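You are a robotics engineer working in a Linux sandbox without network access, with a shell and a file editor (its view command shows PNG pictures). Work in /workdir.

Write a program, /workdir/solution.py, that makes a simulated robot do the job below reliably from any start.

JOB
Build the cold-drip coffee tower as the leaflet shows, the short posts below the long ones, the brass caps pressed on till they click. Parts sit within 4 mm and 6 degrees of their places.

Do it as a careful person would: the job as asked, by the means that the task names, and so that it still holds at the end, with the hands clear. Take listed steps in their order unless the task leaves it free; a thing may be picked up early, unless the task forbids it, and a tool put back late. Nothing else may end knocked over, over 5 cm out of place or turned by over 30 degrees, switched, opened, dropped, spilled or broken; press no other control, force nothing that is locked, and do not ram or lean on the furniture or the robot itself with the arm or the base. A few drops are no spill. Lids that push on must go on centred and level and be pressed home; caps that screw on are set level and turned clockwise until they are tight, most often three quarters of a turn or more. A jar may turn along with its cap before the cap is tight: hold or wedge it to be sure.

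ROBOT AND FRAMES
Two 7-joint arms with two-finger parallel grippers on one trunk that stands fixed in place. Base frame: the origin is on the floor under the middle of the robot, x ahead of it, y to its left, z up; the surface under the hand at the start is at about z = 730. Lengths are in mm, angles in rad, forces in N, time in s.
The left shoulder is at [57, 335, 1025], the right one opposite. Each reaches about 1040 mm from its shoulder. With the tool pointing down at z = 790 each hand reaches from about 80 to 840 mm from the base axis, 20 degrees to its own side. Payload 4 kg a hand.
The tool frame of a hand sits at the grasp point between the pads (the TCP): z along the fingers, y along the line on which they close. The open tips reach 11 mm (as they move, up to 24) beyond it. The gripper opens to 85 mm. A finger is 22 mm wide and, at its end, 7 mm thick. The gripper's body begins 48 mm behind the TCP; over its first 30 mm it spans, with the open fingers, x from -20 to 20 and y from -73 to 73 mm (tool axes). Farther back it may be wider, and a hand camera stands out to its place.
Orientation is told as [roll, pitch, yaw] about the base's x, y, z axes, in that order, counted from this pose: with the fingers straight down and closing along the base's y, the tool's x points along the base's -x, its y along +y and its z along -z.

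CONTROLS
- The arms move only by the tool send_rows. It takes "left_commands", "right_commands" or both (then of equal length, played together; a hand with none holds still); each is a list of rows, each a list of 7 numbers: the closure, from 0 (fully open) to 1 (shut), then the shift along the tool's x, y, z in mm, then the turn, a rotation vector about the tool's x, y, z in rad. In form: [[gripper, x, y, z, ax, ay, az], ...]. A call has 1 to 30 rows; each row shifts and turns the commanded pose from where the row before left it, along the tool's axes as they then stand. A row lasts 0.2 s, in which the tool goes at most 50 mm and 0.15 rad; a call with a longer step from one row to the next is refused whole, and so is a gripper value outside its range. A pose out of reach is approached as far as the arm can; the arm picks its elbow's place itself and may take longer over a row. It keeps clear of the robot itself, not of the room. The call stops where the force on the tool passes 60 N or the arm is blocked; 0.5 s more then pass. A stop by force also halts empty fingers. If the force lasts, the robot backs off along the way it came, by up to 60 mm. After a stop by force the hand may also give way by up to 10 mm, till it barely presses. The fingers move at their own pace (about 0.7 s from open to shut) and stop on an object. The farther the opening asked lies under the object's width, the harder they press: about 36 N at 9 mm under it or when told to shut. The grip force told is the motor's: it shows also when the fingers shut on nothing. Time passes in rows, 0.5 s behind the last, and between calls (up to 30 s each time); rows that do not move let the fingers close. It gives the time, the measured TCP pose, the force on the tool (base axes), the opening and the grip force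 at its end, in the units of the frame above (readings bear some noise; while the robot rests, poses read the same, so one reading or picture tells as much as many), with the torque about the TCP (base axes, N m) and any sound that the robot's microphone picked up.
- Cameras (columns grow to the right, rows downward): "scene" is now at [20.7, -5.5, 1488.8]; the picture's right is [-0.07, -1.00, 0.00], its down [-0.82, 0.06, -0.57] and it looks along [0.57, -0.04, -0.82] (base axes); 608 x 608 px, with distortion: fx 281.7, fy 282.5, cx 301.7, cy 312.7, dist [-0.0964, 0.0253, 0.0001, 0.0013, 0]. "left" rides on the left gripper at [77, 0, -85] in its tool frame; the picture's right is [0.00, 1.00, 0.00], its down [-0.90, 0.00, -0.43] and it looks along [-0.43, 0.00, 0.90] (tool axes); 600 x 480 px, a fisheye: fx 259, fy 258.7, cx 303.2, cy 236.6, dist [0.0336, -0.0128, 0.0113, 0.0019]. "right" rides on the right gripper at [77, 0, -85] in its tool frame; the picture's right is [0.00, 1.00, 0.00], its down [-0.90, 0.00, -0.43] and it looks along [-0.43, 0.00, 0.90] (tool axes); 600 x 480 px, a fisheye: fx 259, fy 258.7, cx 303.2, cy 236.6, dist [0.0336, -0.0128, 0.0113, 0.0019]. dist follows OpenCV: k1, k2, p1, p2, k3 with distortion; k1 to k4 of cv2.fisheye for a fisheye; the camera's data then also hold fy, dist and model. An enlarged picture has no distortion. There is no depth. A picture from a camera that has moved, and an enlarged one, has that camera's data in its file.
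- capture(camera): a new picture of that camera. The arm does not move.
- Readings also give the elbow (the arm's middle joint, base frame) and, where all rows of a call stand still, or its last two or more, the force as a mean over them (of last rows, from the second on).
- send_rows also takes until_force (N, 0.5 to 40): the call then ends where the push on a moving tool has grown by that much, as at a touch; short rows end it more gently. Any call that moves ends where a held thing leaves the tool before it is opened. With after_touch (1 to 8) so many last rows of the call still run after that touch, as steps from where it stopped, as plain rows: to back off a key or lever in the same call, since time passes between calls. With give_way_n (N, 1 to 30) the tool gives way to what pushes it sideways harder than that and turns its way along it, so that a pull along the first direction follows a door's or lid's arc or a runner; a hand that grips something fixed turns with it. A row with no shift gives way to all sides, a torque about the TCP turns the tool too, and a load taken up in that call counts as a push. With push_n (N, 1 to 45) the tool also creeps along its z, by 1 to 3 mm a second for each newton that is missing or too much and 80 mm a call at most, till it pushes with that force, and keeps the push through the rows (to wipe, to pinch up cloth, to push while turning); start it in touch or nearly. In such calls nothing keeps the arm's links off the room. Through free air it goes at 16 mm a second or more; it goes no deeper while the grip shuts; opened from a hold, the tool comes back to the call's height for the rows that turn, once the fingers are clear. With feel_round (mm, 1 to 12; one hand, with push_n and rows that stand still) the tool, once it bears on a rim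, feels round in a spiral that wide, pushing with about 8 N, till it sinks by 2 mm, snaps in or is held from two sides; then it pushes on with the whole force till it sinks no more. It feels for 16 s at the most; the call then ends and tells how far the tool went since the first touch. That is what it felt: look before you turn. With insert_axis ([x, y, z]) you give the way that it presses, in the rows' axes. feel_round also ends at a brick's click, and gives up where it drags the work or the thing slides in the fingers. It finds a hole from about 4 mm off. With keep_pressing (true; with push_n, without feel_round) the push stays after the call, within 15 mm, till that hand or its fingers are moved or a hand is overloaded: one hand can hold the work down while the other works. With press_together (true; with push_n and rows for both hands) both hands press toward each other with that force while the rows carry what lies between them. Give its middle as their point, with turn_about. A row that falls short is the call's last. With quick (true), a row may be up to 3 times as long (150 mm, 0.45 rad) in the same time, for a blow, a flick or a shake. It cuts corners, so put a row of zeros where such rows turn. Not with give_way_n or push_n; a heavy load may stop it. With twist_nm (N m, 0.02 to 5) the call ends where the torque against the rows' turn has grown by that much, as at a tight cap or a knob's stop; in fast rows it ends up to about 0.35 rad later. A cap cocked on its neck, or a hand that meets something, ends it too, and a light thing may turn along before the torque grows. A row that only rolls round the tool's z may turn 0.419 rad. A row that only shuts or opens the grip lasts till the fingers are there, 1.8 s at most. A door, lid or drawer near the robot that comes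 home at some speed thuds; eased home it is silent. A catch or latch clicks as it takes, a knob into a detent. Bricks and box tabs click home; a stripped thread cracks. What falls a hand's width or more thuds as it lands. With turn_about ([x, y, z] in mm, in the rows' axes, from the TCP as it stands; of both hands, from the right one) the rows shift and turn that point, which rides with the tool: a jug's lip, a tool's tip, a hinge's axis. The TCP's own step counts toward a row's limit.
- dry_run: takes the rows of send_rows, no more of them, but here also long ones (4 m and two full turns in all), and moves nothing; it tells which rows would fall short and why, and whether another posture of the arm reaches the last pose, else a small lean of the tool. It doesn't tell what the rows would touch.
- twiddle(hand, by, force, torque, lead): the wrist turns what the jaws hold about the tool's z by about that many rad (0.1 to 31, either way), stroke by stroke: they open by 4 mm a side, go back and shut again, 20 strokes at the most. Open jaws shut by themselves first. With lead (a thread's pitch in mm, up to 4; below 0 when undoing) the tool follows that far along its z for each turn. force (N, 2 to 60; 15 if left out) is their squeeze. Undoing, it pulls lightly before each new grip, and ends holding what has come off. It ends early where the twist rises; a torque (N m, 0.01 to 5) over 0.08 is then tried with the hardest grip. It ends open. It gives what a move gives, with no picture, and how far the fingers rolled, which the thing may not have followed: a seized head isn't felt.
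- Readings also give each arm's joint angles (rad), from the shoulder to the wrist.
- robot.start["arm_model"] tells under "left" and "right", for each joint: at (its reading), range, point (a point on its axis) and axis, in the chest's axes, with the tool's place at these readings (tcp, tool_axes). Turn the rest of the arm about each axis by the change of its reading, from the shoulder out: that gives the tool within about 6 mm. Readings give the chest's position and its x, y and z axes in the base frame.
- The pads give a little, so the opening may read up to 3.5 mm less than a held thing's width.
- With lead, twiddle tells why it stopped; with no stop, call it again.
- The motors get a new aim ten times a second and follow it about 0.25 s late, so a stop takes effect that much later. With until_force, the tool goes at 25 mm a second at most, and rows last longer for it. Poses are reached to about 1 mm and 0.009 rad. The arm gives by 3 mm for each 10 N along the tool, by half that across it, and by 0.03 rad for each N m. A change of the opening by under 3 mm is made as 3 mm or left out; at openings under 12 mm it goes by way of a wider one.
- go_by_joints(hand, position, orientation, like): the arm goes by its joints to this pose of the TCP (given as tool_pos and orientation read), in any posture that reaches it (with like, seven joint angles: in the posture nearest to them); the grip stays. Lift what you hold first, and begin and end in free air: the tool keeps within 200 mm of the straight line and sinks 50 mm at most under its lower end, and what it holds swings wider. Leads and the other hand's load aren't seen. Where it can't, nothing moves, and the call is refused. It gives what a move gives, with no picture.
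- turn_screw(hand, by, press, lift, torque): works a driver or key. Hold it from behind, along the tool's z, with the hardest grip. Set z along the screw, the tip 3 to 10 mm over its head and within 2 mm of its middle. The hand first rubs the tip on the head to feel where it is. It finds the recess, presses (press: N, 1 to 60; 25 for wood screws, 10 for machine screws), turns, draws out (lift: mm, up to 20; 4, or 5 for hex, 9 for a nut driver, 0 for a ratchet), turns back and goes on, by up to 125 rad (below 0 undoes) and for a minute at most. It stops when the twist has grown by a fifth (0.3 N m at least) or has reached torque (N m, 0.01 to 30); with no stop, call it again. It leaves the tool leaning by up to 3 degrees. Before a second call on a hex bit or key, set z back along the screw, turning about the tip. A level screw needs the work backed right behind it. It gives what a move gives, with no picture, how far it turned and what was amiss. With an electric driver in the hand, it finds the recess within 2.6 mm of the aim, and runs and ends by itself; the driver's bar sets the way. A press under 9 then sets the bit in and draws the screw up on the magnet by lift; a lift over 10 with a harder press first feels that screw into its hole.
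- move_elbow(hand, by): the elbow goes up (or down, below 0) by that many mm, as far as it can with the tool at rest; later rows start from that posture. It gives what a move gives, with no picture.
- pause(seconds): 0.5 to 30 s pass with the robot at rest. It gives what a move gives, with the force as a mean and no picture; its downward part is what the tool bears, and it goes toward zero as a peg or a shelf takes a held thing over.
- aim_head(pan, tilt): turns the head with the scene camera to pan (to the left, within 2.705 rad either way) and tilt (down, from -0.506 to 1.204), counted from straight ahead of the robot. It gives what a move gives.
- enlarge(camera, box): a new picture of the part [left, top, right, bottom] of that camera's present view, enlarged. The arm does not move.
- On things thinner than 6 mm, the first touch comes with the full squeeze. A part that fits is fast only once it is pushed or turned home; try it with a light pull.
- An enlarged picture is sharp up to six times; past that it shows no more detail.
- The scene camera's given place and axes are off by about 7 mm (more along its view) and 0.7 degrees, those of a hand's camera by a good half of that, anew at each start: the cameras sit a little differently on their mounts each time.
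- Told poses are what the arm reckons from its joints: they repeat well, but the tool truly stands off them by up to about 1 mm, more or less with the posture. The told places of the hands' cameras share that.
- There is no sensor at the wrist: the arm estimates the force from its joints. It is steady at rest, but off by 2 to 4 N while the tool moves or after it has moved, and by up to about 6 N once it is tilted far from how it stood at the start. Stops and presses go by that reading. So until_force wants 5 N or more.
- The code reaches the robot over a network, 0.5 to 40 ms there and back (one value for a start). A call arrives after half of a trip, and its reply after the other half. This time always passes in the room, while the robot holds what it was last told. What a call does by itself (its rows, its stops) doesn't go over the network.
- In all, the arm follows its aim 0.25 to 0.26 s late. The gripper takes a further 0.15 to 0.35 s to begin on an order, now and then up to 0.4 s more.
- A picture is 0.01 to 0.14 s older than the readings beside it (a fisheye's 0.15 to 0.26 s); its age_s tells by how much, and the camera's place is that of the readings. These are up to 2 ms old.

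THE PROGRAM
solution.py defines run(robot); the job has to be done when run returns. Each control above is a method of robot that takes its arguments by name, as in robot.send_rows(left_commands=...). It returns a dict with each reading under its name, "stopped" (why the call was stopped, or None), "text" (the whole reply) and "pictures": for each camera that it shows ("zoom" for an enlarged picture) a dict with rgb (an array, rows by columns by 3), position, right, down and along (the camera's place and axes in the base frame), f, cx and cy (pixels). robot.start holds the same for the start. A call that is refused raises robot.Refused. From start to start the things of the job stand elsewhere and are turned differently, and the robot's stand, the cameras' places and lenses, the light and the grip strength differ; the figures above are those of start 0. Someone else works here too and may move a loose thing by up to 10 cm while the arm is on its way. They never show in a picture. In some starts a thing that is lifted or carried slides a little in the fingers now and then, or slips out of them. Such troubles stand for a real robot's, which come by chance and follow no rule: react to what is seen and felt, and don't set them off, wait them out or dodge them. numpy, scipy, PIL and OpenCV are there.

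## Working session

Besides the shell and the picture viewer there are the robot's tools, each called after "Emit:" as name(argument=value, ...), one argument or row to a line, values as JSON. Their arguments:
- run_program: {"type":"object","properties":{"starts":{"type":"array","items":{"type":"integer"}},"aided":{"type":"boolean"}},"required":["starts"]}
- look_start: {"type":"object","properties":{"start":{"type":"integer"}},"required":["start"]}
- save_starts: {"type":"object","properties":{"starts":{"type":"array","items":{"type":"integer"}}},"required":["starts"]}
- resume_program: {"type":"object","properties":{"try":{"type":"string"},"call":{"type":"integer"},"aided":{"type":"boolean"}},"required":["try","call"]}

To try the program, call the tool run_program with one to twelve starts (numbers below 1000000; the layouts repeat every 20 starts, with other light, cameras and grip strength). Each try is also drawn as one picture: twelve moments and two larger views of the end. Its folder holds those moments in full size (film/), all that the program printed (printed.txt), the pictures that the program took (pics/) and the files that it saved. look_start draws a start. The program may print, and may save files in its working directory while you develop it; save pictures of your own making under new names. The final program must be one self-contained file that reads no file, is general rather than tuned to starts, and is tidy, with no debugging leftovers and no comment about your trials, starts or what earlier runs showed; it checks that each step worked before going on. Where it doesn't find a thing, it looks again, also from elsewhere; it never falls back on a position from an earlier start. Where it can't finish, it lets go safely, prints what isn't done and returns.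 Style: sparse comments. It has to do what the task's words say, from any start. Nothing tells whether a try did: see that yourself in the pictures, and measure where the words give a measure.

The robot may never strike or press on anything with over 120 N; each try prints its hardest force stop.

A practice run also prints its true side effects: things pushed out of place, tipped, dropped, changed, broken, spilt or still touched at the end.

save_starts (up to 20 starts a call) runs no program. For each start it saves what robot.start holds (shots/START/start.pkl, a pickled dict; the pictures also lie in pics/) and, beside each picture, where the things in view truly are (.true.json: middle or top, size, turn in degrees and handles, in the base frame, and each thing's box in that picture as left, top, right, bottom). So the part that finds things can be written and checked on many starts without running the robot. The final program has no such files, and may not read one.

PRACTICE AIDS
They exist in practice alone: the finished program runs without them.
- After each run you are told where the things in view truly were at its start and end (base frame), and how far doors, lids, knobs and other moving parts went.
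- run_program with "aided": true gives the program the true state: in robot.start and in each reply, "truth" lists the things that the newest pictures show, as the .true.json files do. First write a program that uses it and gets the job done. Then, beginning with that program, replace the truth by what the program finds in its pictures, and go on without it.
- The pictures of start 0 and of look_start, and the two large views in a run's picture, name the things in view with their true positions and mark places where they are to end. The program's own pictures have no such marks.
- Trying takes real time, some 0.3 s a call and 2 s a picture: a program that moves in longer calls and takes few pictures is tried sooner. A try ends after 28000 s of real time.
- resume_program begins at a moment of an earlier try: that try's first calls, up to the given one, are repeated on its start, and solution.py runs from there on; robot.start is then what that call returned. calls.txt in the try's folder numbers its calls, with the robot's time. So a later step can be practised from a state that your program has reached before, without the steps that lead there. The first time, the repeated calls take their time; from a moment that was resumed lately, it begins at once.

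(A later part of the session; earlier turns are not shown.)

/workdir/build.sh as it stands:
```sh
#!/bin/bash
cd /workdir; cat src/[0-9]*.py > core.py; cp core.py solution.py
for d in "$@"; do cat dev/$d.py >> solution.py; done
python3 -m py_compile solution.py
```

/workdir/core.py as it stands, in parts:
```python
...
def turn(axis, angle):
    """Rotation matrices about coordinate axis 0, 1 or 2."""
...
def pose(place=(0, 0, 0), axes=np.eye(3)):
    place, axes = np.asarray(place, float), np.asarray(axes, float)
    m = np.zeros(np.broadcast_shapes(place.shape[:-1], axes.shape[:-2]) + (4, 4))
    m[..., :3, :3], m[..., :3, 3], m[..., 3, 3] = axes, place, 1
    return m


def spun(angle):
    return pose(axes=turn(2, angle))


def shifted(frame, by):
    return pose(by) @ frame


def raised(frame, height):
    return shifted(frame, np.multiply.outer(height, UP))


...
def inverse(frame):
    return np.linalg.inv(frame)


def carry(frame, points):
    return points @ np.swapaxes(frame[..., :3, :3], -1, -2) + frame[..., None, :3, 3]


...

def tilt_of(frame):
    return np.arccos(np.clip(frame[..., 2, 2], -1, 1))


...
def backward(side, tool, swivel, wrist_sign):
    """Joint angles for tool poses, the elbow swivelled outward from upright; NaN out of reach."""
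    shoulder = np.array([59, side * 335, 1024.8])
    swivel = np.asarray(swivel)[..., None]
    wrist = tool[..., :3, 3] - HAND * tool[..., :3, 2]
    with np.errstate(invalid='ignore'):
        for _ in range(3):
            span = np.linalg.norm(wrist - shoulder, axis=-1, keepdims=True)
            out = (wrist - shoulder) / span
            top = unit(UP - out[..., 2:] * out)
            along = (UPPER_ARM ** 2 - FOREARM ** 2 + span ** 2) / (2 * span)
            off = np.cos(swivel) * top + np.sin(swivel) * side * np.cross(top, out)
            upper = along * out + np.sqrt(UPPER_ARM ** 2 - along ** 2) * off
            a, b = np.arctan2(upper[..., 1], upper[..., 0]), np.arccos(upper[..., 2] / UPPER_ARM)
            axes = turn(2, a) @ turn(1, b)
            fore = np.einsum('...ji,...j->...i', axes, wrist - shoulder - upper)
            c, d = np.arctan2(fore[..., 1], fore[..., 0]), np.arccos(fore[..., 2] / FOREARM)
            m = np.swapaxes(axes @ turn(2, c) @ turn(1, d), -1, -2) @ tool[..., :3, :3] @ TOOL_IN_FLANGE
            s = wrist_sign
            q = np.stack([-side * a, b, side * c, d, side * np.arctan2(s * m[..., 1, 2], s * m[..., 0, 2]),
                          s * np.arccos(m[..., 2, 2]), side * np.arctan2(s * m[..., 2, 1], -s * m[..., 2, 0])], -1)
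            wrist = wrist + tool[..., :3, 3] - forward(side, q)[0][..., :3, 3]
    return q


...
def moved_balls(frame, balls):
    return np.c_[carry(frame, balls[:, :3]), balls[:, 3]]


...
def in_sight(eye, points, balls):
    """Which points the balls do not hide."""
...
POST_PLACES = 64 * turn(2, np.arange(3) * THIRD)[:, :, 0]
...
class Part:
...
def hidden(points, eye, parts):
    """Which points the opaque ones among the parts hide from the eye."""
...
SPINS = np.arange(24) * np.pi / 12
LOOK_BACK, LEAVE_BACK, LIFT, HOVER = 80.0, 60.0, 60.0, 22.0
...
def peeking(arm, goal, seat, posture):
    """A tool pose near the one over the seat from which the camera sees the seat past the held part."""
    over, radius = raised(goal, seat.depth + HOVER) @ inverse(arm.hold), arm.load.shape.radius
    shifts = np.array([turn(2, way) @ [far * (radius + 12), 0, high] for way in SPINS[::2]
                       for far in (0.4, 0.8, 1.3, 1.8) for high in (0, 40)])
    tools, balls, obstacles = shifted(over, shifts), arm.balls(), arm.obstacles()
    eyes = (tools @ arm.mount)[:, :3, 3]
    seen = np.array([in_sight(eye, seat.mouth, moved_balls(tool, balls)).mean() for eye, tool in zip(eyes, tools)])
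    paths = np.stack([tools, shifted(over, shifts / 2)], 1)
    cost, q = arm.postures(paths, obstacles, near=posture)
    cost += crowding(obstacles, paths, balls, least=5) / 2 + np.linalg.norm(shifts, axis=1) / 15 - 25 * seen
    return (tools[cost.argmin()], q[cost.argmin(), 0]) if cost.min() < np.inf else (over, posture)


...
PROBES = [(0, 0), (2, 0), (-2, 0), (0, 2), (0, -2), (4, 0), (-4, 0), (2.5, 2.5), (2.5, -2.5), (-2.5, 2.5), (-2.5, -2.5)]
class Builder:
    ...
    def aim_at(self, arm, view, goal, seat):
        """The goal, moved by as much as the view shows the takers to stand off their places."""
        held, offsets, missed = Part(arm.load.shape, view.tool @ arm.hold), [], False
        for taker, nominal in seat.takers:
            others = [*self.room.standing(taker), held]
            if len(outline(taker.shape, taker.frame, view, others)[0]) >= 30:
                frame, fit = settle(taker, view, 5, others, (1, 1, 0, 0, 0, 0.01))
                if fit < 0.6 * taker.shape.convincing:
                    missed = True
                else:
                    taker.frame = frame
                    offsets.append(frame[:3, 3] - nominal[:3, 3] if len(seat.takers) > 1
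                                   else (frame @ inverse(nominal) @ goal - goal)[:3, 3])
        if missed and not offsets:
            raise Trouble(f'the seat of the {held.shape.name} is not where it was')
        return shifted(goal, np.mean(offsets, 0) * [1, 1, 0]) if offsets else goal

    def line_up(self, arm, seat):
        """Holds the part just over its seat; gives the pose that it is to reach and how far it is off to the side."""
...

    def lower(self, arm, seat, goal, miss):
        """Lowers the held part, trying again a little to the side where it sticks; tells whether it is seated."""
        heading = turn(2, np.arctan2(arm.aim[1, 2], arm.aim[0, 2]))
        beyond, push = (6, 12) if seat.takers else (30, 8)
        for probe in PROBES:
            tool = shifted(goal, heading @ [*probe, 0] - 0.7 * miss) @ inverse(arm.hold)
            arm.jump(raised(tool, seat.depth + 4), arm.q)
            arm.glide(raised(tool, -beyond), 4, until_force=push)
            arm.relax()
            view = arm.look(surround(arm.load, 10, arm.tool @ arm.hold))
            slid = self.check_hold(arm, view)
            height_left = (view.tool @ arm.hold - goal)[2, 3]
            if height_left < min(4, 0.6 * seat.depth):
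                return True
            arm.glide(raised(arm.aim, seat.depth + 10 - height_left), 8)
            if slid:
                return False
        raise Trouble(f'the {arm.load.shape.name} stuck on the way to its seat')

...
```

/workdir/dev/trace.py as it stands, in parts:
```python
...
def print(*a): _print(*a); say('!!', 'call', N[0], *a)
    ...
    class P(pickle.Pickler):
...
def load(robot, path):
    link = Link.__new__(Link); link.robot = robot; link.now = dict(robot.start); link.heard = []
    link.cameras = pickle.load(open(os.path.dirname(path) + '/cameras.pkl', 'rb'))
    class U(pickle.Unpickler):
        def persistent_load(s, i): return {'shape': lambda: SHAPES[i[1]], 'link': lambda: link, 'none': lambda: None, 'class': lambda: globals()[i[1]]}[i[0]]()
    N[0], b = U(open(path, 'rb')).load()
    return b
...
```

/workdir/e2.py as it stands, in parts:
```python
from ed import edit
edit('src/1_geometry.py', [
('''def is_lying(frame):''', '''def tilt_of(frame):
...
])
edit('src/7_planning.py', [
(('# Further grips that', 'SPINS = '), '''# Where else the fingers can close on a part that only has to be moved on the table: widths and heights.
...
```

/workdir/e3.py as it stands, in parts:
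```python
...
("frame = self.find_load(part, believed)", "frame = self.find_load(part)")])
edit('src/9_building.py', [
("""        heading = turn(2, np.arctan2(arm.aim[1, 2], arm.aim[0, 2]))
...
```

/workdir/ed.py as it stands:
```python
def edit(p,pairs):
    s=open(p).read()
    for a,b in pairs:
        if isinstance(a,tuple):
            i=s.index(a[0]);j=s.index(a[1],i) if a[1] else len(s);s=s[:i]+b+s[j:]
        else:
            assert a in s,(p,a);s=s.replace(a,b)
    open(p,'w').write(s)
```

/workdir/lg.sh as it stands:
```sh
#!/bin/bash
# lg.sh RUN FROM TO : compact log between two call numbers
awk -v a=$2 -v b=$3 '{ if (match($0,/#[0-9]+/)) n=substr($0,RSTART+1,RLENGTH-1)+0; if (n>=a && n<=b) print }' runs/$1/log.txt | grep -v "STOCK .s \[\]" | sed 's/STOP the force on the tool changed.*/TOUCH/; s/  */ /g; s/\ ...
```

```bash
cd /workdir && cat > e4.py <<'EOF'
from ed import edit
edit('src/1_geometry.py', [
("""def tilt_of(frame):
""", '''def level_fit(pairs):
    """The level shift and turn that best bring the first point of each pair onto the second."""
    middles = pairs.mean(0) * [1, 1, 0]
    before, after = ((pairs - middles) @ [1, 1j, 0]).T
    return pose(middles[1]) @ spun(np.angle(np.vdot(before, after) + 1)) @ pose(-middles[0])


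def tilt_of(frame):
''')])
edit('src/7_planning.py', [
("""    over, radius = raised(goal, seat.depth + HOVER) @ inverse(arm.hold), arm.load.shape.radius
    shifts = np.array([turn(2, way) @ [far * (radius + 12), 0, high] for way in SPINS[::2]
""", """    over, shape = raised(goal, seat.depth + HOVER) @ inverse(arm.hold), arm.load.shape
    shifts = np.array([turn(2, way) @ [far * (shape.radius + 12), 0, high] for way in SPINS[::2]
"""),
("""    seen = np.array([in_sight(eye, seat.mouth, moved_balls(tool, balls)).mean() for eye, tool in zip(eyes, tools)])
""", """    seen = np.mean([in_sight(eye, seat.mouth, moved_balls(tool, balls))
                    & ~hidden(seat.mouth, eye, [Part(shape, tool @ arm.hold)]) for eye, tool in zip(eyes, tools)], 1)
""")])
edit('src/9_building.py', [
('"""The goal, moved by as much', '"""The goal, moved and turned by as much'),
("held, offsets, missed =", "held, pairs, missed ="),
(("                    offsets.append(frame[:3, 3]", "        if missed and"),
 "                    pairs.append((nominal, frame) if len(seat.takers) > 1 else (goal, frame @ inverse(nominal) @ goal))\n"),
("if missed and not offsets:", "if missed and not pairs:"),
("return shifted(goal, np.mean(offsets, 0) * [1, 1, 0]) if offsets else goal", "return level_fit(np.array(pairs)[..., :3, 3]) @ goal if pairs else goal"),
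("def lower(self, arm, seat, goal, miss):", "def lower(self, arm, seat, goal, miss, probes):"),
("for probe in PROBES:", "for probe in probes:"),
("""        for _ in range(3):
            goal, miss = self.line_up(arm, seat)
            if self.lower(arm, seat, goal, miss):
""", """        for first in (0, 0, 1, 2, 3, 4):
            goal, miss = self.line_up(arm, seat)
            if self.lower(arm, seat, goal, miss, np.roll(PROBES, -first, 0)):
""")])
EOF
python3 e4.py && ./build.sh trace && awk 'length>120' core.py && python3 - <<'EOF'
from core import *
T=shifted(spun(0.02),[1,2,0]); P=POST_PLACES+[600,50,800]
for n in (1,2,3):
    pairs=np.stack([P[:n],carry(T,P[:n])],1); print(np.abs(carry(level_fit(pairs),P)-carry(T,P)).max().round(3))
EOF
```

```text
1.931
0.0
0.0
```

Emit:
run_program(
  starts=[130,134,75,126],
  aided=true,
)

```text
start 130: the program ran to its end; ended at 1070 s after 504 calls; force stops 0; side effects: none; picture: runs/041_start130/film.png
truly, at the start (base frame, mm): tower base middle [682.0, -99.0, 749.0], turned -87.0 degrees; glass carafe middle [458.0, -93.0, 773.0], turned 69.0 degrees; short post middle [439.0, 175.0, 808.0], turned -99.0 degrees; short post middle [430.0, 115.0, 808.0], turned -99.0 degrees; short post middle [420.0, 56.0, 808.0], turned -99.0 degrees; round shelf middle [670.0, 116.0, 736.0], turned -87.0 degrees; long post middle [498.0, 165.0, 828.0], turned -99.0 degrees; long post middle [489.0, 106.0, 828.0], turned -99.0 degrees; long post middle [480.0, 47.0, 828.0], turned -99.0 degrees; round shelf middle [687.0, -337.0, 736.0], turned -89.0 degrees; glass cylinder middle [543.0, -248.0, 775.0], turned -60.0 degrees; coffee filter middle [536.0, -354.0, 772.0], turned 48.0 degrees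; drip valve middle [446.0, -367.0, 754.0], turned 18.0 degrees; water flask middle [637.0, -465.0, 811.0], turned -90.0 degrees; flask stopper middle [523.0, -555.0, 745.0], turned -22.0 degrees; brass cap middle [527.0, 246.0, 739.0], turned 153.0 degrees
truly, at the end (base frame, mm): tower base middle [682.0, -100.0, 749.0], turned -87.0 degrees; glass carafe middle [682.0, -100.0, 793.0], turned 10.0 degrees; short post middle [746.0, -96.0, 814.0], turned -24.0 degrees; short post middle [653.0, -157.0, 814.0], turned -119.0 degrees; short post middle [647.0, -46.0, 814.0], turned -112.0 degrees; round shelf middle [682.0, -100.0, 1008.0], turned -87.0 degrees; long post middle [746.0, -96.0, 946.0], turned -71.0 degrees; long post middle [653.0, -157.0, 946.0], turned -88.0 degrees; long post middle [647.0, -46.0, 946.0], turned -69.0 degrees; round shelf middle [683.0, -99.0, 856.0], turned -87.0 degrees; glass cylinder middle [683.0, -99.0, 895.0], turned -84.0 degrees; coffee filter middle [682.0, -98.0, 909.0], turned 56.0 degrees; drip valve middle [683.0, -100.0, 1006.0], turned -162.0 degrees; water flask middle [683.0, -100.0, 1073.0], turned 15.0 degrees; flask stopper middle [682.0, -100.0, 1135.0], turned 62.0 degrees; brass cap middle [653.0, -157.0, 1028.0], turned 129.0 degrees
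The tower is built.

start 134: the program ran to its end; ended at 1078 s after 532 calls; force stops 0; side effects: none; picture: runs/041_start134/film.png
truly, at the start (base frame, mm): tower base middle [640.0, 5.0, 749.0], turned -90.0 degrees; glass carafe middle [562.0, -236.0, 773.0], turned 66.0 degrees; short post middle [505.0, 280.0, 808.0], turned -90.0 degrees; short post middle [505.0, 220.0, 808.0], turned -90.0 degrees; short post middle [505.0, 160.0, 808.0], turned -90.0 degrees; round shelf middle [695.0, 243.0, 736.0], turned -86.0 degrees; long post middle [565.0, 280.0, 828.0], turned -90.0 degrees; long post middle [565.0, 220.0, 828.0], turned -90.0 degrees; long post middle [565.0, 160.0, 828.0], turned -90.0 degrees; round shelf middle [722.0, -186.0, 736.0], turned -179.0 degrees; glass cylinder middle [450.0, -7.0, 775.0], turned 37.0 degrees; coffee filter middle [463.0, -173.0, 772.0], turned -32.0 degrees; drip valve middle [639.0, -367.0, 760.0], turned -117.0 degrees; water flask middle [705.0, -400.0, 811.0], turned -117.0 degrees; flask stopper middle [506.0, -382.0, 745.0], turned -80.0 degrees; brass cap middle [549.0, 338.0, 739.0], turned 101.0 degrees
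truly, at the end (base frame, mm): tower base middle [640.0, 5.0, 749.0], turned -90.0 degrees; glass carafe middle [641.0, 5.0, 793.0], turned -140.0 degrees; short post middle [608.0, 60.0, 814.0], turned -75.0 degrees; short post middle [609.0, -51.0, 814.0], turned 119.0 degrees; short post middle [705.0, 5.0, 814.0], turned -135.0 degrees; round shelf middle [641.0, 5.0, 1008.0], turned -90.0 degrees; long post middle [609.0, 60.0, 946.0], turned -103.0 degrees; long post middle [609.0, -51.0, 946.0], turned -152.0 degrees; long post middle [704.0, 5.0, 946.0], turned -132.0 degrees; round shelf middle [641.0, 4.0, 856.0], turned -90.0 degrees; glass cylinder middle [642.0, 5.0, 895.0], turned 20.0 degrees; coffee filter middle [641.0, 4.0, 909.0], turned -49.0 degrees; drip valve middle [641.0, 5.0, 1006.0], turned -13.0 degrees; water flask middle [642.0, 5.0, 1073.0], turned -26.0 degrees; flask stopper middle [641.0, 5.0, 1135.0], turned 63.0 degrees; brass cap middle [609.0, -51.0, 1028.0], turned 140.0 degrees
Trouble: the round shelf slipped out of the fingers.
The tower is built.

start 75: the program ran to its end; ended at 1928 s after 755 calls; force stops 0; side effects: drip short2 on the floor; picture: runs/041_start75/film.png
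truly, at the start (base frame, mm): tower base middle [687.0, 10.0, 749.0], turned -91.0 degrees; glass carafe middle [522.0, -34.0, 773.0], turned -116.0 degrees; short post middle [541.0, 289.0, 808.0], turned -91.0 degrees; short post middle [540.0, 230.0, 808.0], turned -91.0 degrees; short post middle [538.0, 170.0, 808.0], turned -91.0 degrees; round shelf middle [781.0, 222.0, 736.0], turned -78.0 degrees; long post middle [601.0, 288.0, 828.0], turned -91.0 degrees; long post middle [600.0, 228.0, 828.0], turned -91.0 degrees; long post middle [598.0, 168.0, 828.0], turned -91.0 degrees; round shelf middle [720.0, -205.0, 736.0], turned -115.0 degrees; glass cylinder middle [524.0, -136.0, 775.0], turned 54.0 degrees; coffee filter middle [548.0, -241.0, 772.0], turned 117.0 degrees; drip valve middle [735.0, -441.0, 754.0], turned 178.0 degrees; water flask middle [737.0, -365.0, 811.0], turned -90.0 degrees; flask stopper middle [543.0, -339.0, 745.0], turned 124.0 degrees; brass cap middle [511.0, 403.0, 739.0], turned -56.0 degrees
truly, at the end (base frame, mm): tower base middle [687.0, 10.0, 749.0], turned -92.0 degrees; glass carafe middle [688.0, 10.0, 793.0], turned -120.0 degrees; short post middle [657.0, 66.0, 814.0], turned -105.0 degrees; short post middle [298.0, -21.0, 10.0], turned 134.0 degrees; short post middle [751.0, 8.0, 814.0], turned -125.0 degrees; round shelf middle [781.0, 222.0, 736.0], turned -78.0 degrees; long post middle [601.0, 288.0, 828.0], turned -91.0 degrees; long post middle [599.0, 228.0, 828.0], turned -91.0 degrees; long post middle [598.0, 168.0, 828.0], turned -91.0 degrees; round shelf middle [720.0, -205.0, 736.0], turned -115.0 degrees; glass cylinder middle [524.0, -136.0, 775.0], turned 54.0 degrees; coffee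 filter middle [548.0, -241.0, 772.0], turned 117.0 degrees; drip valve middle [735.0, -441.0, 754.0], turned 178.0 degrees; water flask middle [540.0, -45.0, 785.0], turned -114.0 degrees; flask stopper middle [543.0, -339.0, 745.0], turned 124.0 degrees; brass cap middle [511.0, 403.0, 739.0], turned -56.0 degrees
Trouble: the short post slipped out of the fingers.
Trouble: the short post is not where it was.
Trouble: the fingers did not close on the short post.
Trouble: the short post is not where it was.
Trouble: the short post is not where it was.
Trouble: the short post is nowhere to be seen.
Trouble: the fingers did not close on the short post.
Trouble: the fingers did not close on the short post.
Trouble: the fingers did not close on the short post.
Trouble: the short post looks different from each side.
Trouble: the short post looks different from each side.
Trouble: the short post is not where it was.
Trouble: the short post is not where it was.
Stopped: 10 attempts at a step failed. Not in place: short post, round shelf, glass cylinder, coffee filter, long post, long post, long post, round shelf, brass cap, brass cap, brass cap, drip valve, water flask, flask stopper

start 126: the program ran to its end; ended at 1060 s after 536 calls; force stops 0; side effects: none; picture: runs/041_start126/film.png
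truly, at the start (base frame, mm): tower base middle [606.0, -2.0, 749.0], turned 1.0 degrees; glass carafe middle [636.0, -189.0, 773.0], turned 164.0 degrees; short post middle [530.0, 266.0, 808.0], turned -87.0 degrees; short post middle [534.0, 206.0, 808.0], turned -87.0 degrees; short post middle [537.0, 146.0, 808.0], turned -87.0 degrees; round shelf middle [741.0, 250.0, 736.0], turned -81.0 degrees; long post middle [590.0, 269.0, 828.0], turned -87.0 degrees; long post middle [593.0, 209.0, 828.0], turned -87.0 degrees; long post middle [597.0, 149.0, 828.0], turned -87.0 degrees; round shelf middle [887.0, -154.0, 736.0], turned 148.0 degrees; glass cylinder middle [545.0, -150.0, 775.0], turned -91.0 degrees; coffee filter middle [650.0, -284.0, 772.0], turned 129.0 degrees; drip valve middle [617.0, -401.0, 754.0], turned 118.0 degrees; water flask middle [858.0, -338.0, 811.0], turned -90.0 degrees; flask stopper middle [517.0, -395.0, 745.0], turned 86.0 degrees; brass cap middle [541.0, 332.0, 739.0], turned 19.0 degrees
truly, at the end (base frame, mm): tower base middle [606.0, -2.0, 749.0], turned 1.0 degrees; glass carafe middle [607.0, -1.0, 793.0], turned -166.0 degrees; short post middle [551.0, -35.0, 814.0], turned 179.0 degrees; short post middle [605.0, 62.0, 814.0], turned -46.0 degrees; short post middle [662.0, -33.0, 814.0], turned -154.0 degrees; round shelf middle [606.0, -1.0, 1008.0], turned -119.0 degrees; long post middle [552.0, -35.0, 946.0], turned -121.0 degrees; long post middle [604.0, 62.0, 946.0], turned -147.0 degrees; long post middle [662.0, -33.0, 946.0], turned -166.0 degrees; round shelf middle [606.0, -1.0, 856.0], turned -119.0 degrees; glass cylinder middle [607.0, 0.0, 895.0], turned -93.0 degrees; coffee filter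 middle [607.0, -1.0, 909.0], turned 146.0 degrees; drip valve middle [606.0, -1.0, 1006.0], turned -151.0 degrees; water flask middle [605.0, -1.0, 1073.0], turned -12.0 degrees; flask stopper middle [606.0, -1.0, 1135.0], turned -140.0 degrees; brass cap middle [604.0, 62.0, 1028.0], turned 76.0 degrees
Trouble: the glass carafe is not where it was.
The tower is built.
```

```bash
cd /workdir; grep -n "!! call" runs/041_start75/log.txt | head -20; n=$(grep "^STATE 3 " runs/041_start75/log.txt | awk '{print $4}'); ./lg.sh 041_start75 $n $((n+22)) 170
```

```text
134:!! call 129 Trouble: the short post slipped out of the fingers.
168:!! call 175 Trouble: the short post is not where it was.
257:!! call 276 Trouble: the fingers did not close on the short post.
302:!! call 323 Trouble: the short post is not where it was.
335:!! call 369 Trouble: the short post is not where it was.
396:!! call 445 Trouble: the short post is nowhere to be seen.
458:!! call 520 Trouble: the fingers did not close on the short post.
484:!! call 553 Trouble: the fingers did not close on the short post.
515:!! call 589 Trouble: the fingers did not close on the short post.
547:!! call 624 Trouble: the short post looks different from each side.
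611:!! call 687 Trouble: the short post looks different from each side.
624:!! call 704 Trouble: the short post is not where it was.
661:!! call 754 Trouble: the short post is not where it was.
662:!! call 754 Stopped: 10 attempts at a step failed. Not in place: short post, round shelf, glass cylinder, coffee filter, long post, long post, long post, round shelf, brass cap, brass cap, brass cap, drip valve, water flask, flask stopper
 TRUE new place #310 short post [657 66 814] tilt 0 from nearest 110
 fit 310 short post [657.2 64.9 750 ] moved [0.3 -0.3 0 ] rot [0 0 0] 0.95 ERR [0.2 -1.1 0 ] tilt 0/0
STATE 3 call 310 real 976
 #311 l joints at [701.7 458.7 1305 ] F [0 -1 1] gap 34.4 g0 
 #312 r joints at [678.5 -326.1 909.6] F [1 -2 2] gap 34.0 g0 
 #313 r rows1 [0 0 0] at [678.6 -326 909.6] F [1 -2 2] gap 85.1 g0 
 #315 r joints at [719.7 -97 925 ] F [2 1 -1] gap 85.1 g0 
 #316 r joints at [556.2 -238.2 902.1] F [1 -1 0] gap 85.1 g0 
 #317 r rows1 [0 0 0] at [556 -238.3 902.3] F [1 -1 0] gap 85.1 g0 
 #319 r joints at [742.8 -100.5 1136.2] F [0 1 -2] gap 85.1 g0 
 #320 r joints at [713.7 -296.2 1306.3] F [2 2 -1] gap 85.1 g0 
 #321 l joints at [708.8 -149.7 903.2] F [1 -1 -2] gap 34.4 g0 
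 #322 l rows1 [0 0 0] at [708.8 -149.7 903 ] F [1 -1 -2] gap 84.7 g0 
 !! PIN [314, 318, 323] 9s 314 short post [639.2 -329.7 762.6] moved [-5.2 -3.4 -0.2] rot [0 0 0.1] 0.40 ERR [-47.8 -337.7 -51.4] tilt 0/90
!! call 323 Trouble: the short post is not where it was.
STATE 3_1 call 323 real 1015
 #325 l joints at [702.3 458 1304.5] F [1 0 2] gap 84.7 g0 
 SCENE 333
 STOCK 2s ['short post LOST']
 SCENE 341
 STOCK 2s ['short post LOST']
```

View /workdir/runs/041_start75/film.png

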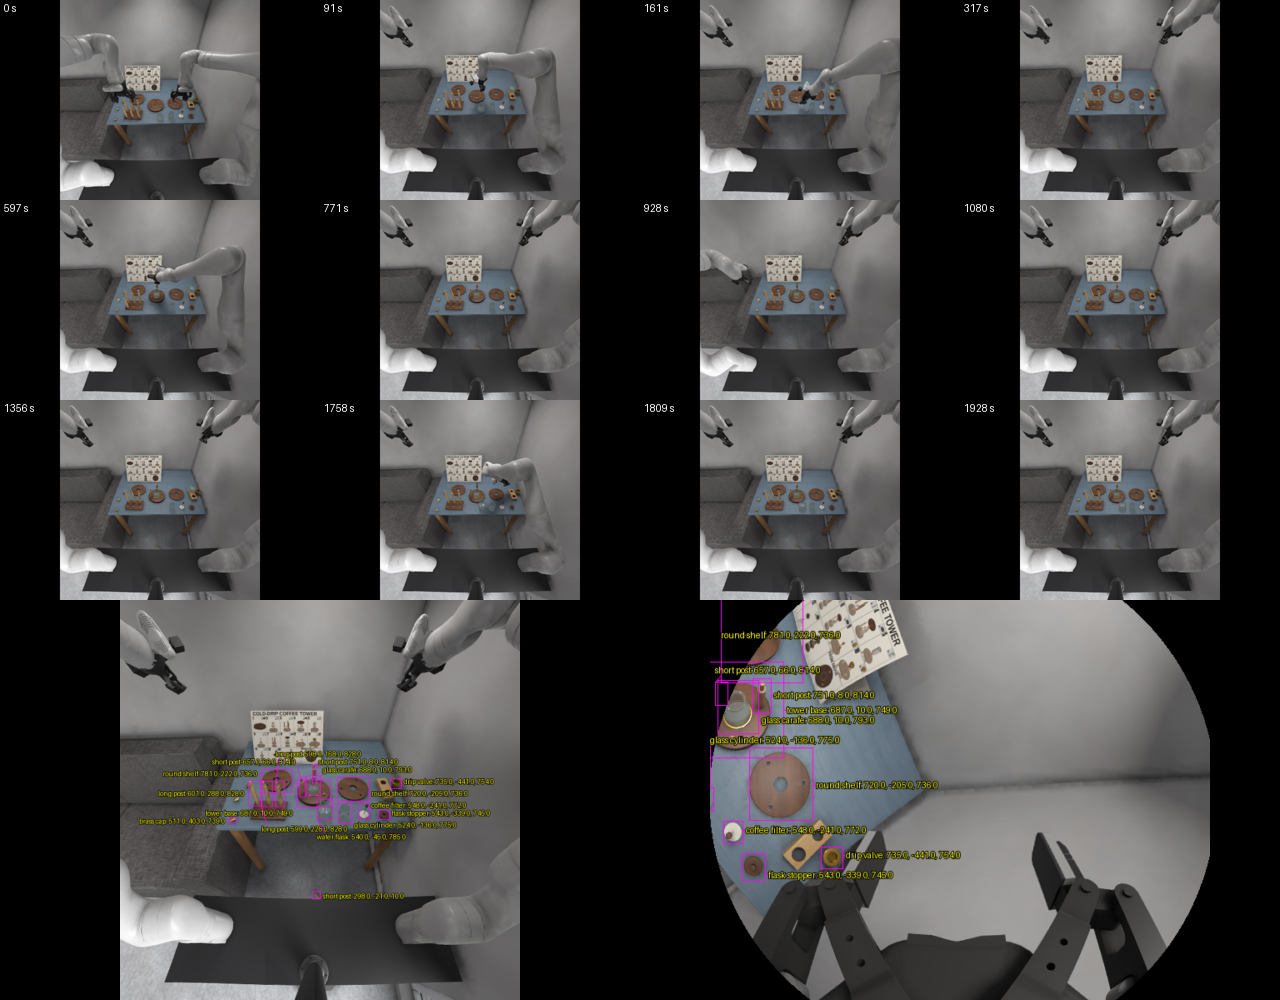

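```bash
cd /workdir && ./lg.sh 041_start75 112 132 170; grep -E "PIN|PLAN|STOCK.*short|!! call" runs/041_start75/log.txt | sed 's/  */ /g' | cut -c1-170 | sed -n 4,90p
```

```text
 #112 l rows1 [2.3 0.1 -5.9] at [747 8 841.8] F [0 0 3] gap 20.0 g43 
 hold 113 short post [751.4 7.2 750.4] moved [0 0 0] rot [0 0 0] 0.74 0.78 0.80 0.80 ERR [0.5 -1 0.4] tilt 0/0
 #114 l rows1 [0 0 0] at [747 8 841.8] F [0 -1 2] gap 34.4 g0 
 SEATED short post left 0.4 off nominal [1.2 -0.6]
 #115 l rows6 [0 0 -60] at [726.3 9.6 898.1] F [0 -2 0] gap 34.4 g0 
 TRUE new place #116 short post [751 8 814] tilt 0 from nearest 268
 fit 116 short post [751.5 6.7 750 ] moved [0.3 -0.7 0 ] rot [0 0 0] 0.91 ERR [0.5 -1.3 0 ] tilt 0/0
STATE 2 call 116 real 338
PLAN short post [540 228 744] left cost 1.3 w20 lean 20 head 29 2s
 #117 l joints at [563.3 129.2 1008.2] F [0 -1 0] gap 34.4 g0 
 #118 l joints at [514.4 213.2 910.8] F [1 0 2] gap 34.4 g0 
 #119 l rows1 [0 0 0] at [513.5 213 911.1] F [1 0 2] gap 34.4 g0 
 locate 120 short post [539.8 228.5 744 ] moved [-0.7 0 0 ] rot [0 0 0] 0.91 ERR [-0.2 -1.5 0 ] tilt 0/0
 #121 l rows4 [-0.6 -0.3 54.8] at [529.4 222.3 859.4] F [0 0 3] gap 34.4 g0 
 settle 122 short post [540.1 228.6 744 ] moved [0.3 0.1 0 ] rot [0 0 0] 0.92 ERR [0.1 -1.4 0 ] tilt 0/0
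 #123 l rows5 [0.3 0.1 25.1] [8] at [537.1 226.8 836.1] F [0 1 3] gap 34.4 g0 
 #124 l rows1 [0 0 0] at [537 226.7 836.1] F [0 1 3] gap 20.0 g43 
 settle 125 short post [539.9 228.6 744 ] moved [-0.2 0 0 ] rot [0.4 0.2 2.3] 0.83 ERR [0.1 -0.9 0 ] tilt 1/0
 #126 l rows8 [20.5 0 -56.4] at [536.9 227.8 895.6] F [1 1 0] gap 20.0 g43 
 hold 127 short post [540.2 229.2 804.1] moved [0 0 0] rot [0 0 0] 0.73 0.73 0.73 0.73 ERR [0.4 -1.3 0.1] tilt 0/0
 #128 l joints at [536.9 100.2 922.6] F [0 0 1] gap 0.0 g31 STOP the held thing left the tool; the commanded pose is now the measured o ['heard: thud']
 #129 pause ['heard: thud, thud']
!! call 129 Trouble: the short post slipped out of the fingers.
STATE 2_1 call 129 real 375
 #131 l joints at [701.3 458.6 1306.1] F [2 -1 0] gap 0.0 g31 
!! call 129 Trouble: the short post slipped out of the fingers.
 STOCK 2s ['short post LOST']
 STOCK 2s ['short post LOST']
 STOCK 1s ['short post LOST']
 STOCK 2s ['short post LOST']
 STOCK 2s ['short post LOST']
 STOCK 1s ['short post [ 698. -399. 740.] lying']
 !! PIN [166, 170, 175] 8s 166 short post [ 632.4 -402.6 771.8] moved [-117.3 -41.2 31.8] rot [ -0. 0. 144.] 0.32 ERR [ -54.6 -410.6 -42.2] tilt 0/90
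!! call 175 Trouble: the short post is not where it was.
 STOCK 3s ['short post LOST']
 STOCK 2s ['short post LOST']
 STOCK 1s ['short post LOST']
 STOCK 1s ['short post LOST']
 STOCK 2s ['short post LOST']
 STOCK 2s ['short post LOST']
 STOCK 1s ['short post LOST']
 STOCK 1s ['short post LOST']
 STOCK 1s ['short post LOST']
 STOCK 1s ['short post LOST']
 STOCK 3s ['short post LOST']
 STOCK 1s ['short post LOST']
 STOCK 1s ['short post LOST']
 !! PIN [232, 236, 241] 9s 232 short post [ 632.3 -402.9 771.7] moved [-117.4 -41.5 26.7] rot [ 0. 0. 144.1] 0.33 ERR [ -54.7 -410.8 -42.3] tilt 0/90
 !! PIN [244, 249, 253] 6s 244 short post [ 638. -326.6 762.8] moved [ 1.5 4.9 22.8] rot [ 0. 0. -1.4] 0.45 ERR [ -49.1 -336.1 -51.2] tilt 0/90
PLAN short post [ 638. -327. 763.] right cost 58.0 w20 lean 90 head -91 SPARE [ 549. -107.] tilt 90 13s
PLAN short post [ 767. -327. 763.] right cost 26.6 w20 lean 70 head -62 1s
PLAN short post [ 626. -327. 763.] right cost 54.6 w20 lean 90 head -87 SPARE [ 549. -107.] tilt 90 13s
PLAN short post [ 646. -326. 763.] right cost 58.0 w20 lean 90 head -90 SPARE [ 549. -107.] tilt 90 14s
!! call 276 Trouble: the fingers did not close on the short post.
PLAN short post [540. 288. 744.] left cost 1.7 w20 lean 20 head -59 2s
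 !! PIN [314, 318, 323] 9s 314 short post [ 639.2 -329.7 762.6] moved [-5.2 -3.4 -0.2] rot [-0. -0. 0.1] 0.40 ERR [ -47.8 -337.7 -51.4] tilt 0/90
!! call 323 Trouble: the short post is not where it was.
 STOCK 2s ['short post LOST']
 STOCK 2s ['short post LOST']
 STOCK 1s ['short post LOST']
 STOCK 1s ['short post LOST']
 STOCK 2s ['short post LOST']
 STOCK 3s ['short post LOST']
 STOCK 1s ['short post [ 696. -332. 740.] lying']
 !! PIN [360, 364, 369] 6s 360 short post [ 636.9 -330. 762.7] moved [-122.6 1.5 22.7] rot [ -0. 0. -179.8] 0.39 ERR [ -50.1 -337.8 -51.3] tilt 0/90
!! call 369 Trouble: the short post is not where it was.
 STOCK 2s ['short post LOST']
 STOCK 2s ['short post LOST']
 STOCK 1s ['short post LOST']
 STOCK 1s ['short post LOST']
 STOCK 1s ['short post LOST']
 STOCK 1s ['short post LOST']
 STOCK 1s ['short post LOST']
 STOCK 1s ['short post LOST']
 STOCK 1s ['short post LOST']
 STOCK 1s ['short post LOST']
 STOCK 1s ['short post LOST']
 STOCK 1s ['short post LOST']
 STOCK 1s ['short post LOST']
 !! PIN [424, 428, 433] 8s 424 short post [ 637.7 -328.6 767. ] moved [-121.8 2.9 22. ] rot [ 4.8 -0. 179.4] 0.37 ERR [ -49.4 -337.3 -50.4] tilt 0/93
 !! PIN [436, 441, 445] 8s 436 short post [ 629.1 -405. 769.8] moved [-98.2 -46.2 29.8] rot [ -0. -0. 144.9] 0.24 ERR [ -57.9 -412.1 -44.2] tilt 0/90
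!! call 445 Trouble: the short post is nowhere to be seen.
 STOCK 2s ['short post LOST']
 STOCK 2s ['short post LOST']
 STOCK 1s ['short post LOST']
 STOCK 2s ['short post LOST']
 STOCK 2s ['short post LOST']
 STOCK 1s ['short post LOST']
 STOCK 1s ['short post LOST']
 STOCK 1s ['short post LOST']
 STOCK 1s ['short post LOST']
 STOCK 1s ['short post LOST']
 STOCK 2s ['short post LOST']
 STOCK 1s ['short post LOST']
 STOCK 1s ['short post LOST']
 !! PIN [500, 504, 509] 9s 500 short post [ 636.8 -329.7 762.7] moved [-122.7 1.8 17.7] rot [ 0. -0. -179.8] 0.40 ERR [ -50.2 -337.5 -51.3] tilt 0/90
PLAN short post [ 637. -330. 763.] right cost 53.8 w20 lean 105 head -69 SPARE [602. -44.] tilt 90 12s
!! call 520 Trouble: the fingers did not close on the short post.
 !! PIN [533, 537, 542] 7s 533 short post [ 630.6 -335.2 762.3] moved [-2.4 -6.3 -0.4] rot [0. 0. 1.3] 0.43 ERR [ -56.5 -340.8 -51.7] tilt 0/90
PLAN short post [ 631. -335. 762.] right cost 59.4 w20 lean 105 head -67 SPARE [602. -44.] tilt 90 14s
!! call 553 Trouble: the fingers did not close on the short post.
 !! PIN [566, 570, 575] 8s 566 short post [ 636.6 -342.1 764.4] moved [ 1.5 -7.4 2.1] rot [-0. 0. 2.3] 0.44 ERR [ -50.8 -343.6 -49.6] tilt 0/90
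PLAN short post [ 637. -342. 764.] right cost 59.9 w20 lean 90 head -84 SPARE [ 549. -107.] tilt 90 14s
PLAN short post [ 762. -326. 764.] right cost 25.5 w20 lean 70 head -55 1s
!! call 589 Trouble: the fingers did not close on the short post.
 !! PIN [602, 606, 611] 8s 602 short post [ 636.5 -342. 772.8] moved [-118.8 -15.5 8.3] rot [ 10.1 1. 177.4] 0.41 ERR [ -51.1 -345.2 -48.5] tilt 0/97
PLAN short post [ 636. -342. 773.] right cost 60.4 w20 lean 105 head -67 SPARE [602. -44.] tilt 90 15s
PLAN short post [ 761. -331. 773.] right cost 48.4 w20 lean 90 head -71 SPARE [578. 376.] tilt 0 15s
PLAN short post [ 617. -342. 773.] right cost 56.1 w20 lean 105 head -70 SPARE [602. -44.] tilt 90 12s
PLAN short post [ 636. -340. 773.] right cost 60.0 w20 lean 105 head -71 SPARE [602. -44.] tilt 90 13s
!! call 624 Trouble: the short post looks different from each side.
PLAN short post [ 757. -330. 773.] right cost 32.7 w20 lean 45 head -22 SPARE [538. -44.] tilt 0 14s
```

```bash
cd /workdir; for r in runs/0*/; do n=$(grep -c "slipped out" $r/printed.txt 2>/dev/null); echo -n "$(basename $r):$n "; done; echo; ls runs/041_start75
```

```text
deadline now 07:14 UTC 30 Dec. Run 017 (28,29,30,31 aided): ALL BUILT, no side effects
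Run 018: drop injection (trace drop) 32,33,34,36
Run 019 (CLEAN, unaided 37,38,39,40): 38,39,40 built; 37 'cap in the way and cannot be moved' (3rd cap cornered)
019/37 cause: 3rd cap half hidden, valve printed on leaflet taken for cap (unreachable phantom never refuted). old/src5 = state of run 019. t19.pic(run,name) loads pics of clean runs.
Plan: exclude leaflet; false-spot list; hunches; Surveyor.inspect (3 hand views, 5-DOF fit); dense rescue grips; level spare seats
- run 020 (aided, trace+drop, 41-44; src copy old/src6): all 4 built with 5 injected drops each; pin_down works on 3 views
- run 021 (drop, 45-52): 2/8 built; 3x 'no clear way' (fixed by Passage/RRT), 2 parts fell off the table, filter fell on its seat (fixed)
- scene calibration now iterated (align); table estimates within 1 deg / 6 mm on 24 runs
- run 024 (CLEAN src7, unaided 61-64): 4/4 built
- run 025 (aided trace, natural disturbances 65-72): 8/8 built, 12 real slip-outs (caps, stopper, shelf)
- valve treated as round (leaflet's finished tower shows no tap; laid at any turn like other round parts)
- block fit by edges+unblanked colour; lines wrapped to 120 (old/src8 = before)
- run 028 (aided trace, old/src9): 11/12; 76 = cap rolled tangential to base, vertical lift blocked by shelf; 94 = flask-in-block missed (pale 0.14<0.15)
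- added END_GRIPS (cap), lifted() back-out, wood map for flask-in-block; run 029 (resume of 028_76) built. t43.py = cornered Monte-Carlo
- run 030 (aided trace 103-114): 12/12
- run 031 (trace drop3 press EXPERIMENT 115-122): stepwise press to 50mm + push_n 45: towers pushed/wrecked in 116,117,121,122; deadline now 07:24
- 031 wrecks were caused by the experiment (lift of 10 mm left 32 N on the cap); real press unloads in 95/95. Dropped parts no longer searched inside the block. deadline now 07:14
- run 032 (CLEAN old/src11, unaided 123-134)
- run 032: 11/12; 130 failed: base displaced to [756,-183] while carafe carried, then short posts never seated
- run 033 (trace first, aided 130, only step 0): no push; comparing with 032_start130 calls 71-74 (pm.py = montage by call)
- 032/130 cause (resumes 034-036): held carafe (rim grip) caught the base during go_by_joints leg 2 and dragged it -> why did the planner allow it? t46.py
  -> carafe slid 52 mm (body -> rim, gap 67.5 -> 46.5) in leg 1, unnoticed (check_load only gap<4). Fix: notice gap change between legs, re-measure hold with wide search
001_start0:0 003_start0:0 004_start0:0 005_start0:0 006_start0:0 007_start0:0 007_start1:0 007_start2:0 007_start3:0 007_start4:0 007_start5:0 007_start6:0 007_start7:0 007_start8:0 007_start9:0 008_start0:0 009_start0:0 010_start0:0 011_start0:0 012_start0:0 013_start0:0 014_start21:0 014_start22:1 014_start24:0 014_start35:0 015_start23:0 015_start25:0 015_start26:0 015_start27:0 016_start23:1 016_start25:0 016_start26:0 016_start27:0 017_start28:0 017_start29:0 017_start30:1 017_start31:0 018_start32:10 018_start33:16 018_start34:16 018_start36:14 019_start37:0 019_start38:0 019_start39:0 019_start40:0 020_start41:5 020_start42:6 020_start43:9 020_start44:8 021_start45:4 021_start46:5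 021_start47:4 021_start48:3 021_start49:3 021_start50:1 021_start51:5 021_start52:6 022_start53:1 022_start54:5 022_start55:1 022_start56:6 022_start57:2 022_start58:1 022_start59:3 022_start60:5 023_start57:0 024_start61:0 024_start62:3 024_start63:0 024_start64:0 025_start65:0 025_start66:0 025_start67:1 025_start68:3 025_start69:3 025_start70:0 025_start71:2 025_start72:3 026_start66:0 027_start66: 028_start101:0 028_start73:0 028_start74:0 028_start75:1 028_start76:2 028_start77:2 028_start78:0 028_start79:0 028_start80:0 028_start88:0 028_start94:0 028_start97:0 029_start76:0 030_start103:0 030_start104:1 030_start105:0 030_start106:0 030_start107:0 030_start108:0 030_start109:2 030_start110:2 030_start111:0 030_start112:0 030_start113:0 030_start114:0 031_start115:3 031_start116:1 031_start117:6 031_start118:1 031_start119:3 031_start120:2 031_start121:1 031_start122:3 032_start123:1 032_start124:0 032_start125:0 032_start126:0 032_start127:0 032_start128:0 032_start129:0 032_start130:1 032_start131:0 032_start132:2 032_start133:0 032_start134:5 033_start130:0 034_start130:0 035_start130:0 036_start130:0 037_start130:0 038_start130:0 039_start130:0 040_start117:2 040_start123:4 040_start128:0 040_start130:4 041_start126:0 041_start130:0 041_start134:1 041_start75:1 
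calls.txt
cameras.pkl
film
film.png
fits.pkl
log.txt
pics
pins.pkl
printed.txt
solution.py
state_0.pkl
state_1.pkl
state_2.pkl
state_2_1.pkl
state_2_2.pkl
state_2_3.pkl
state_3.pkl
state_3_1.pkl
state_3_2.pkl
state_3_3.pkl
state_3_4.pkl
state_3_5.pkl
state_3_6.pkl
state_3_7.pkl
state_3_8.pkl
state_3_9.pkl
views.pkl
```

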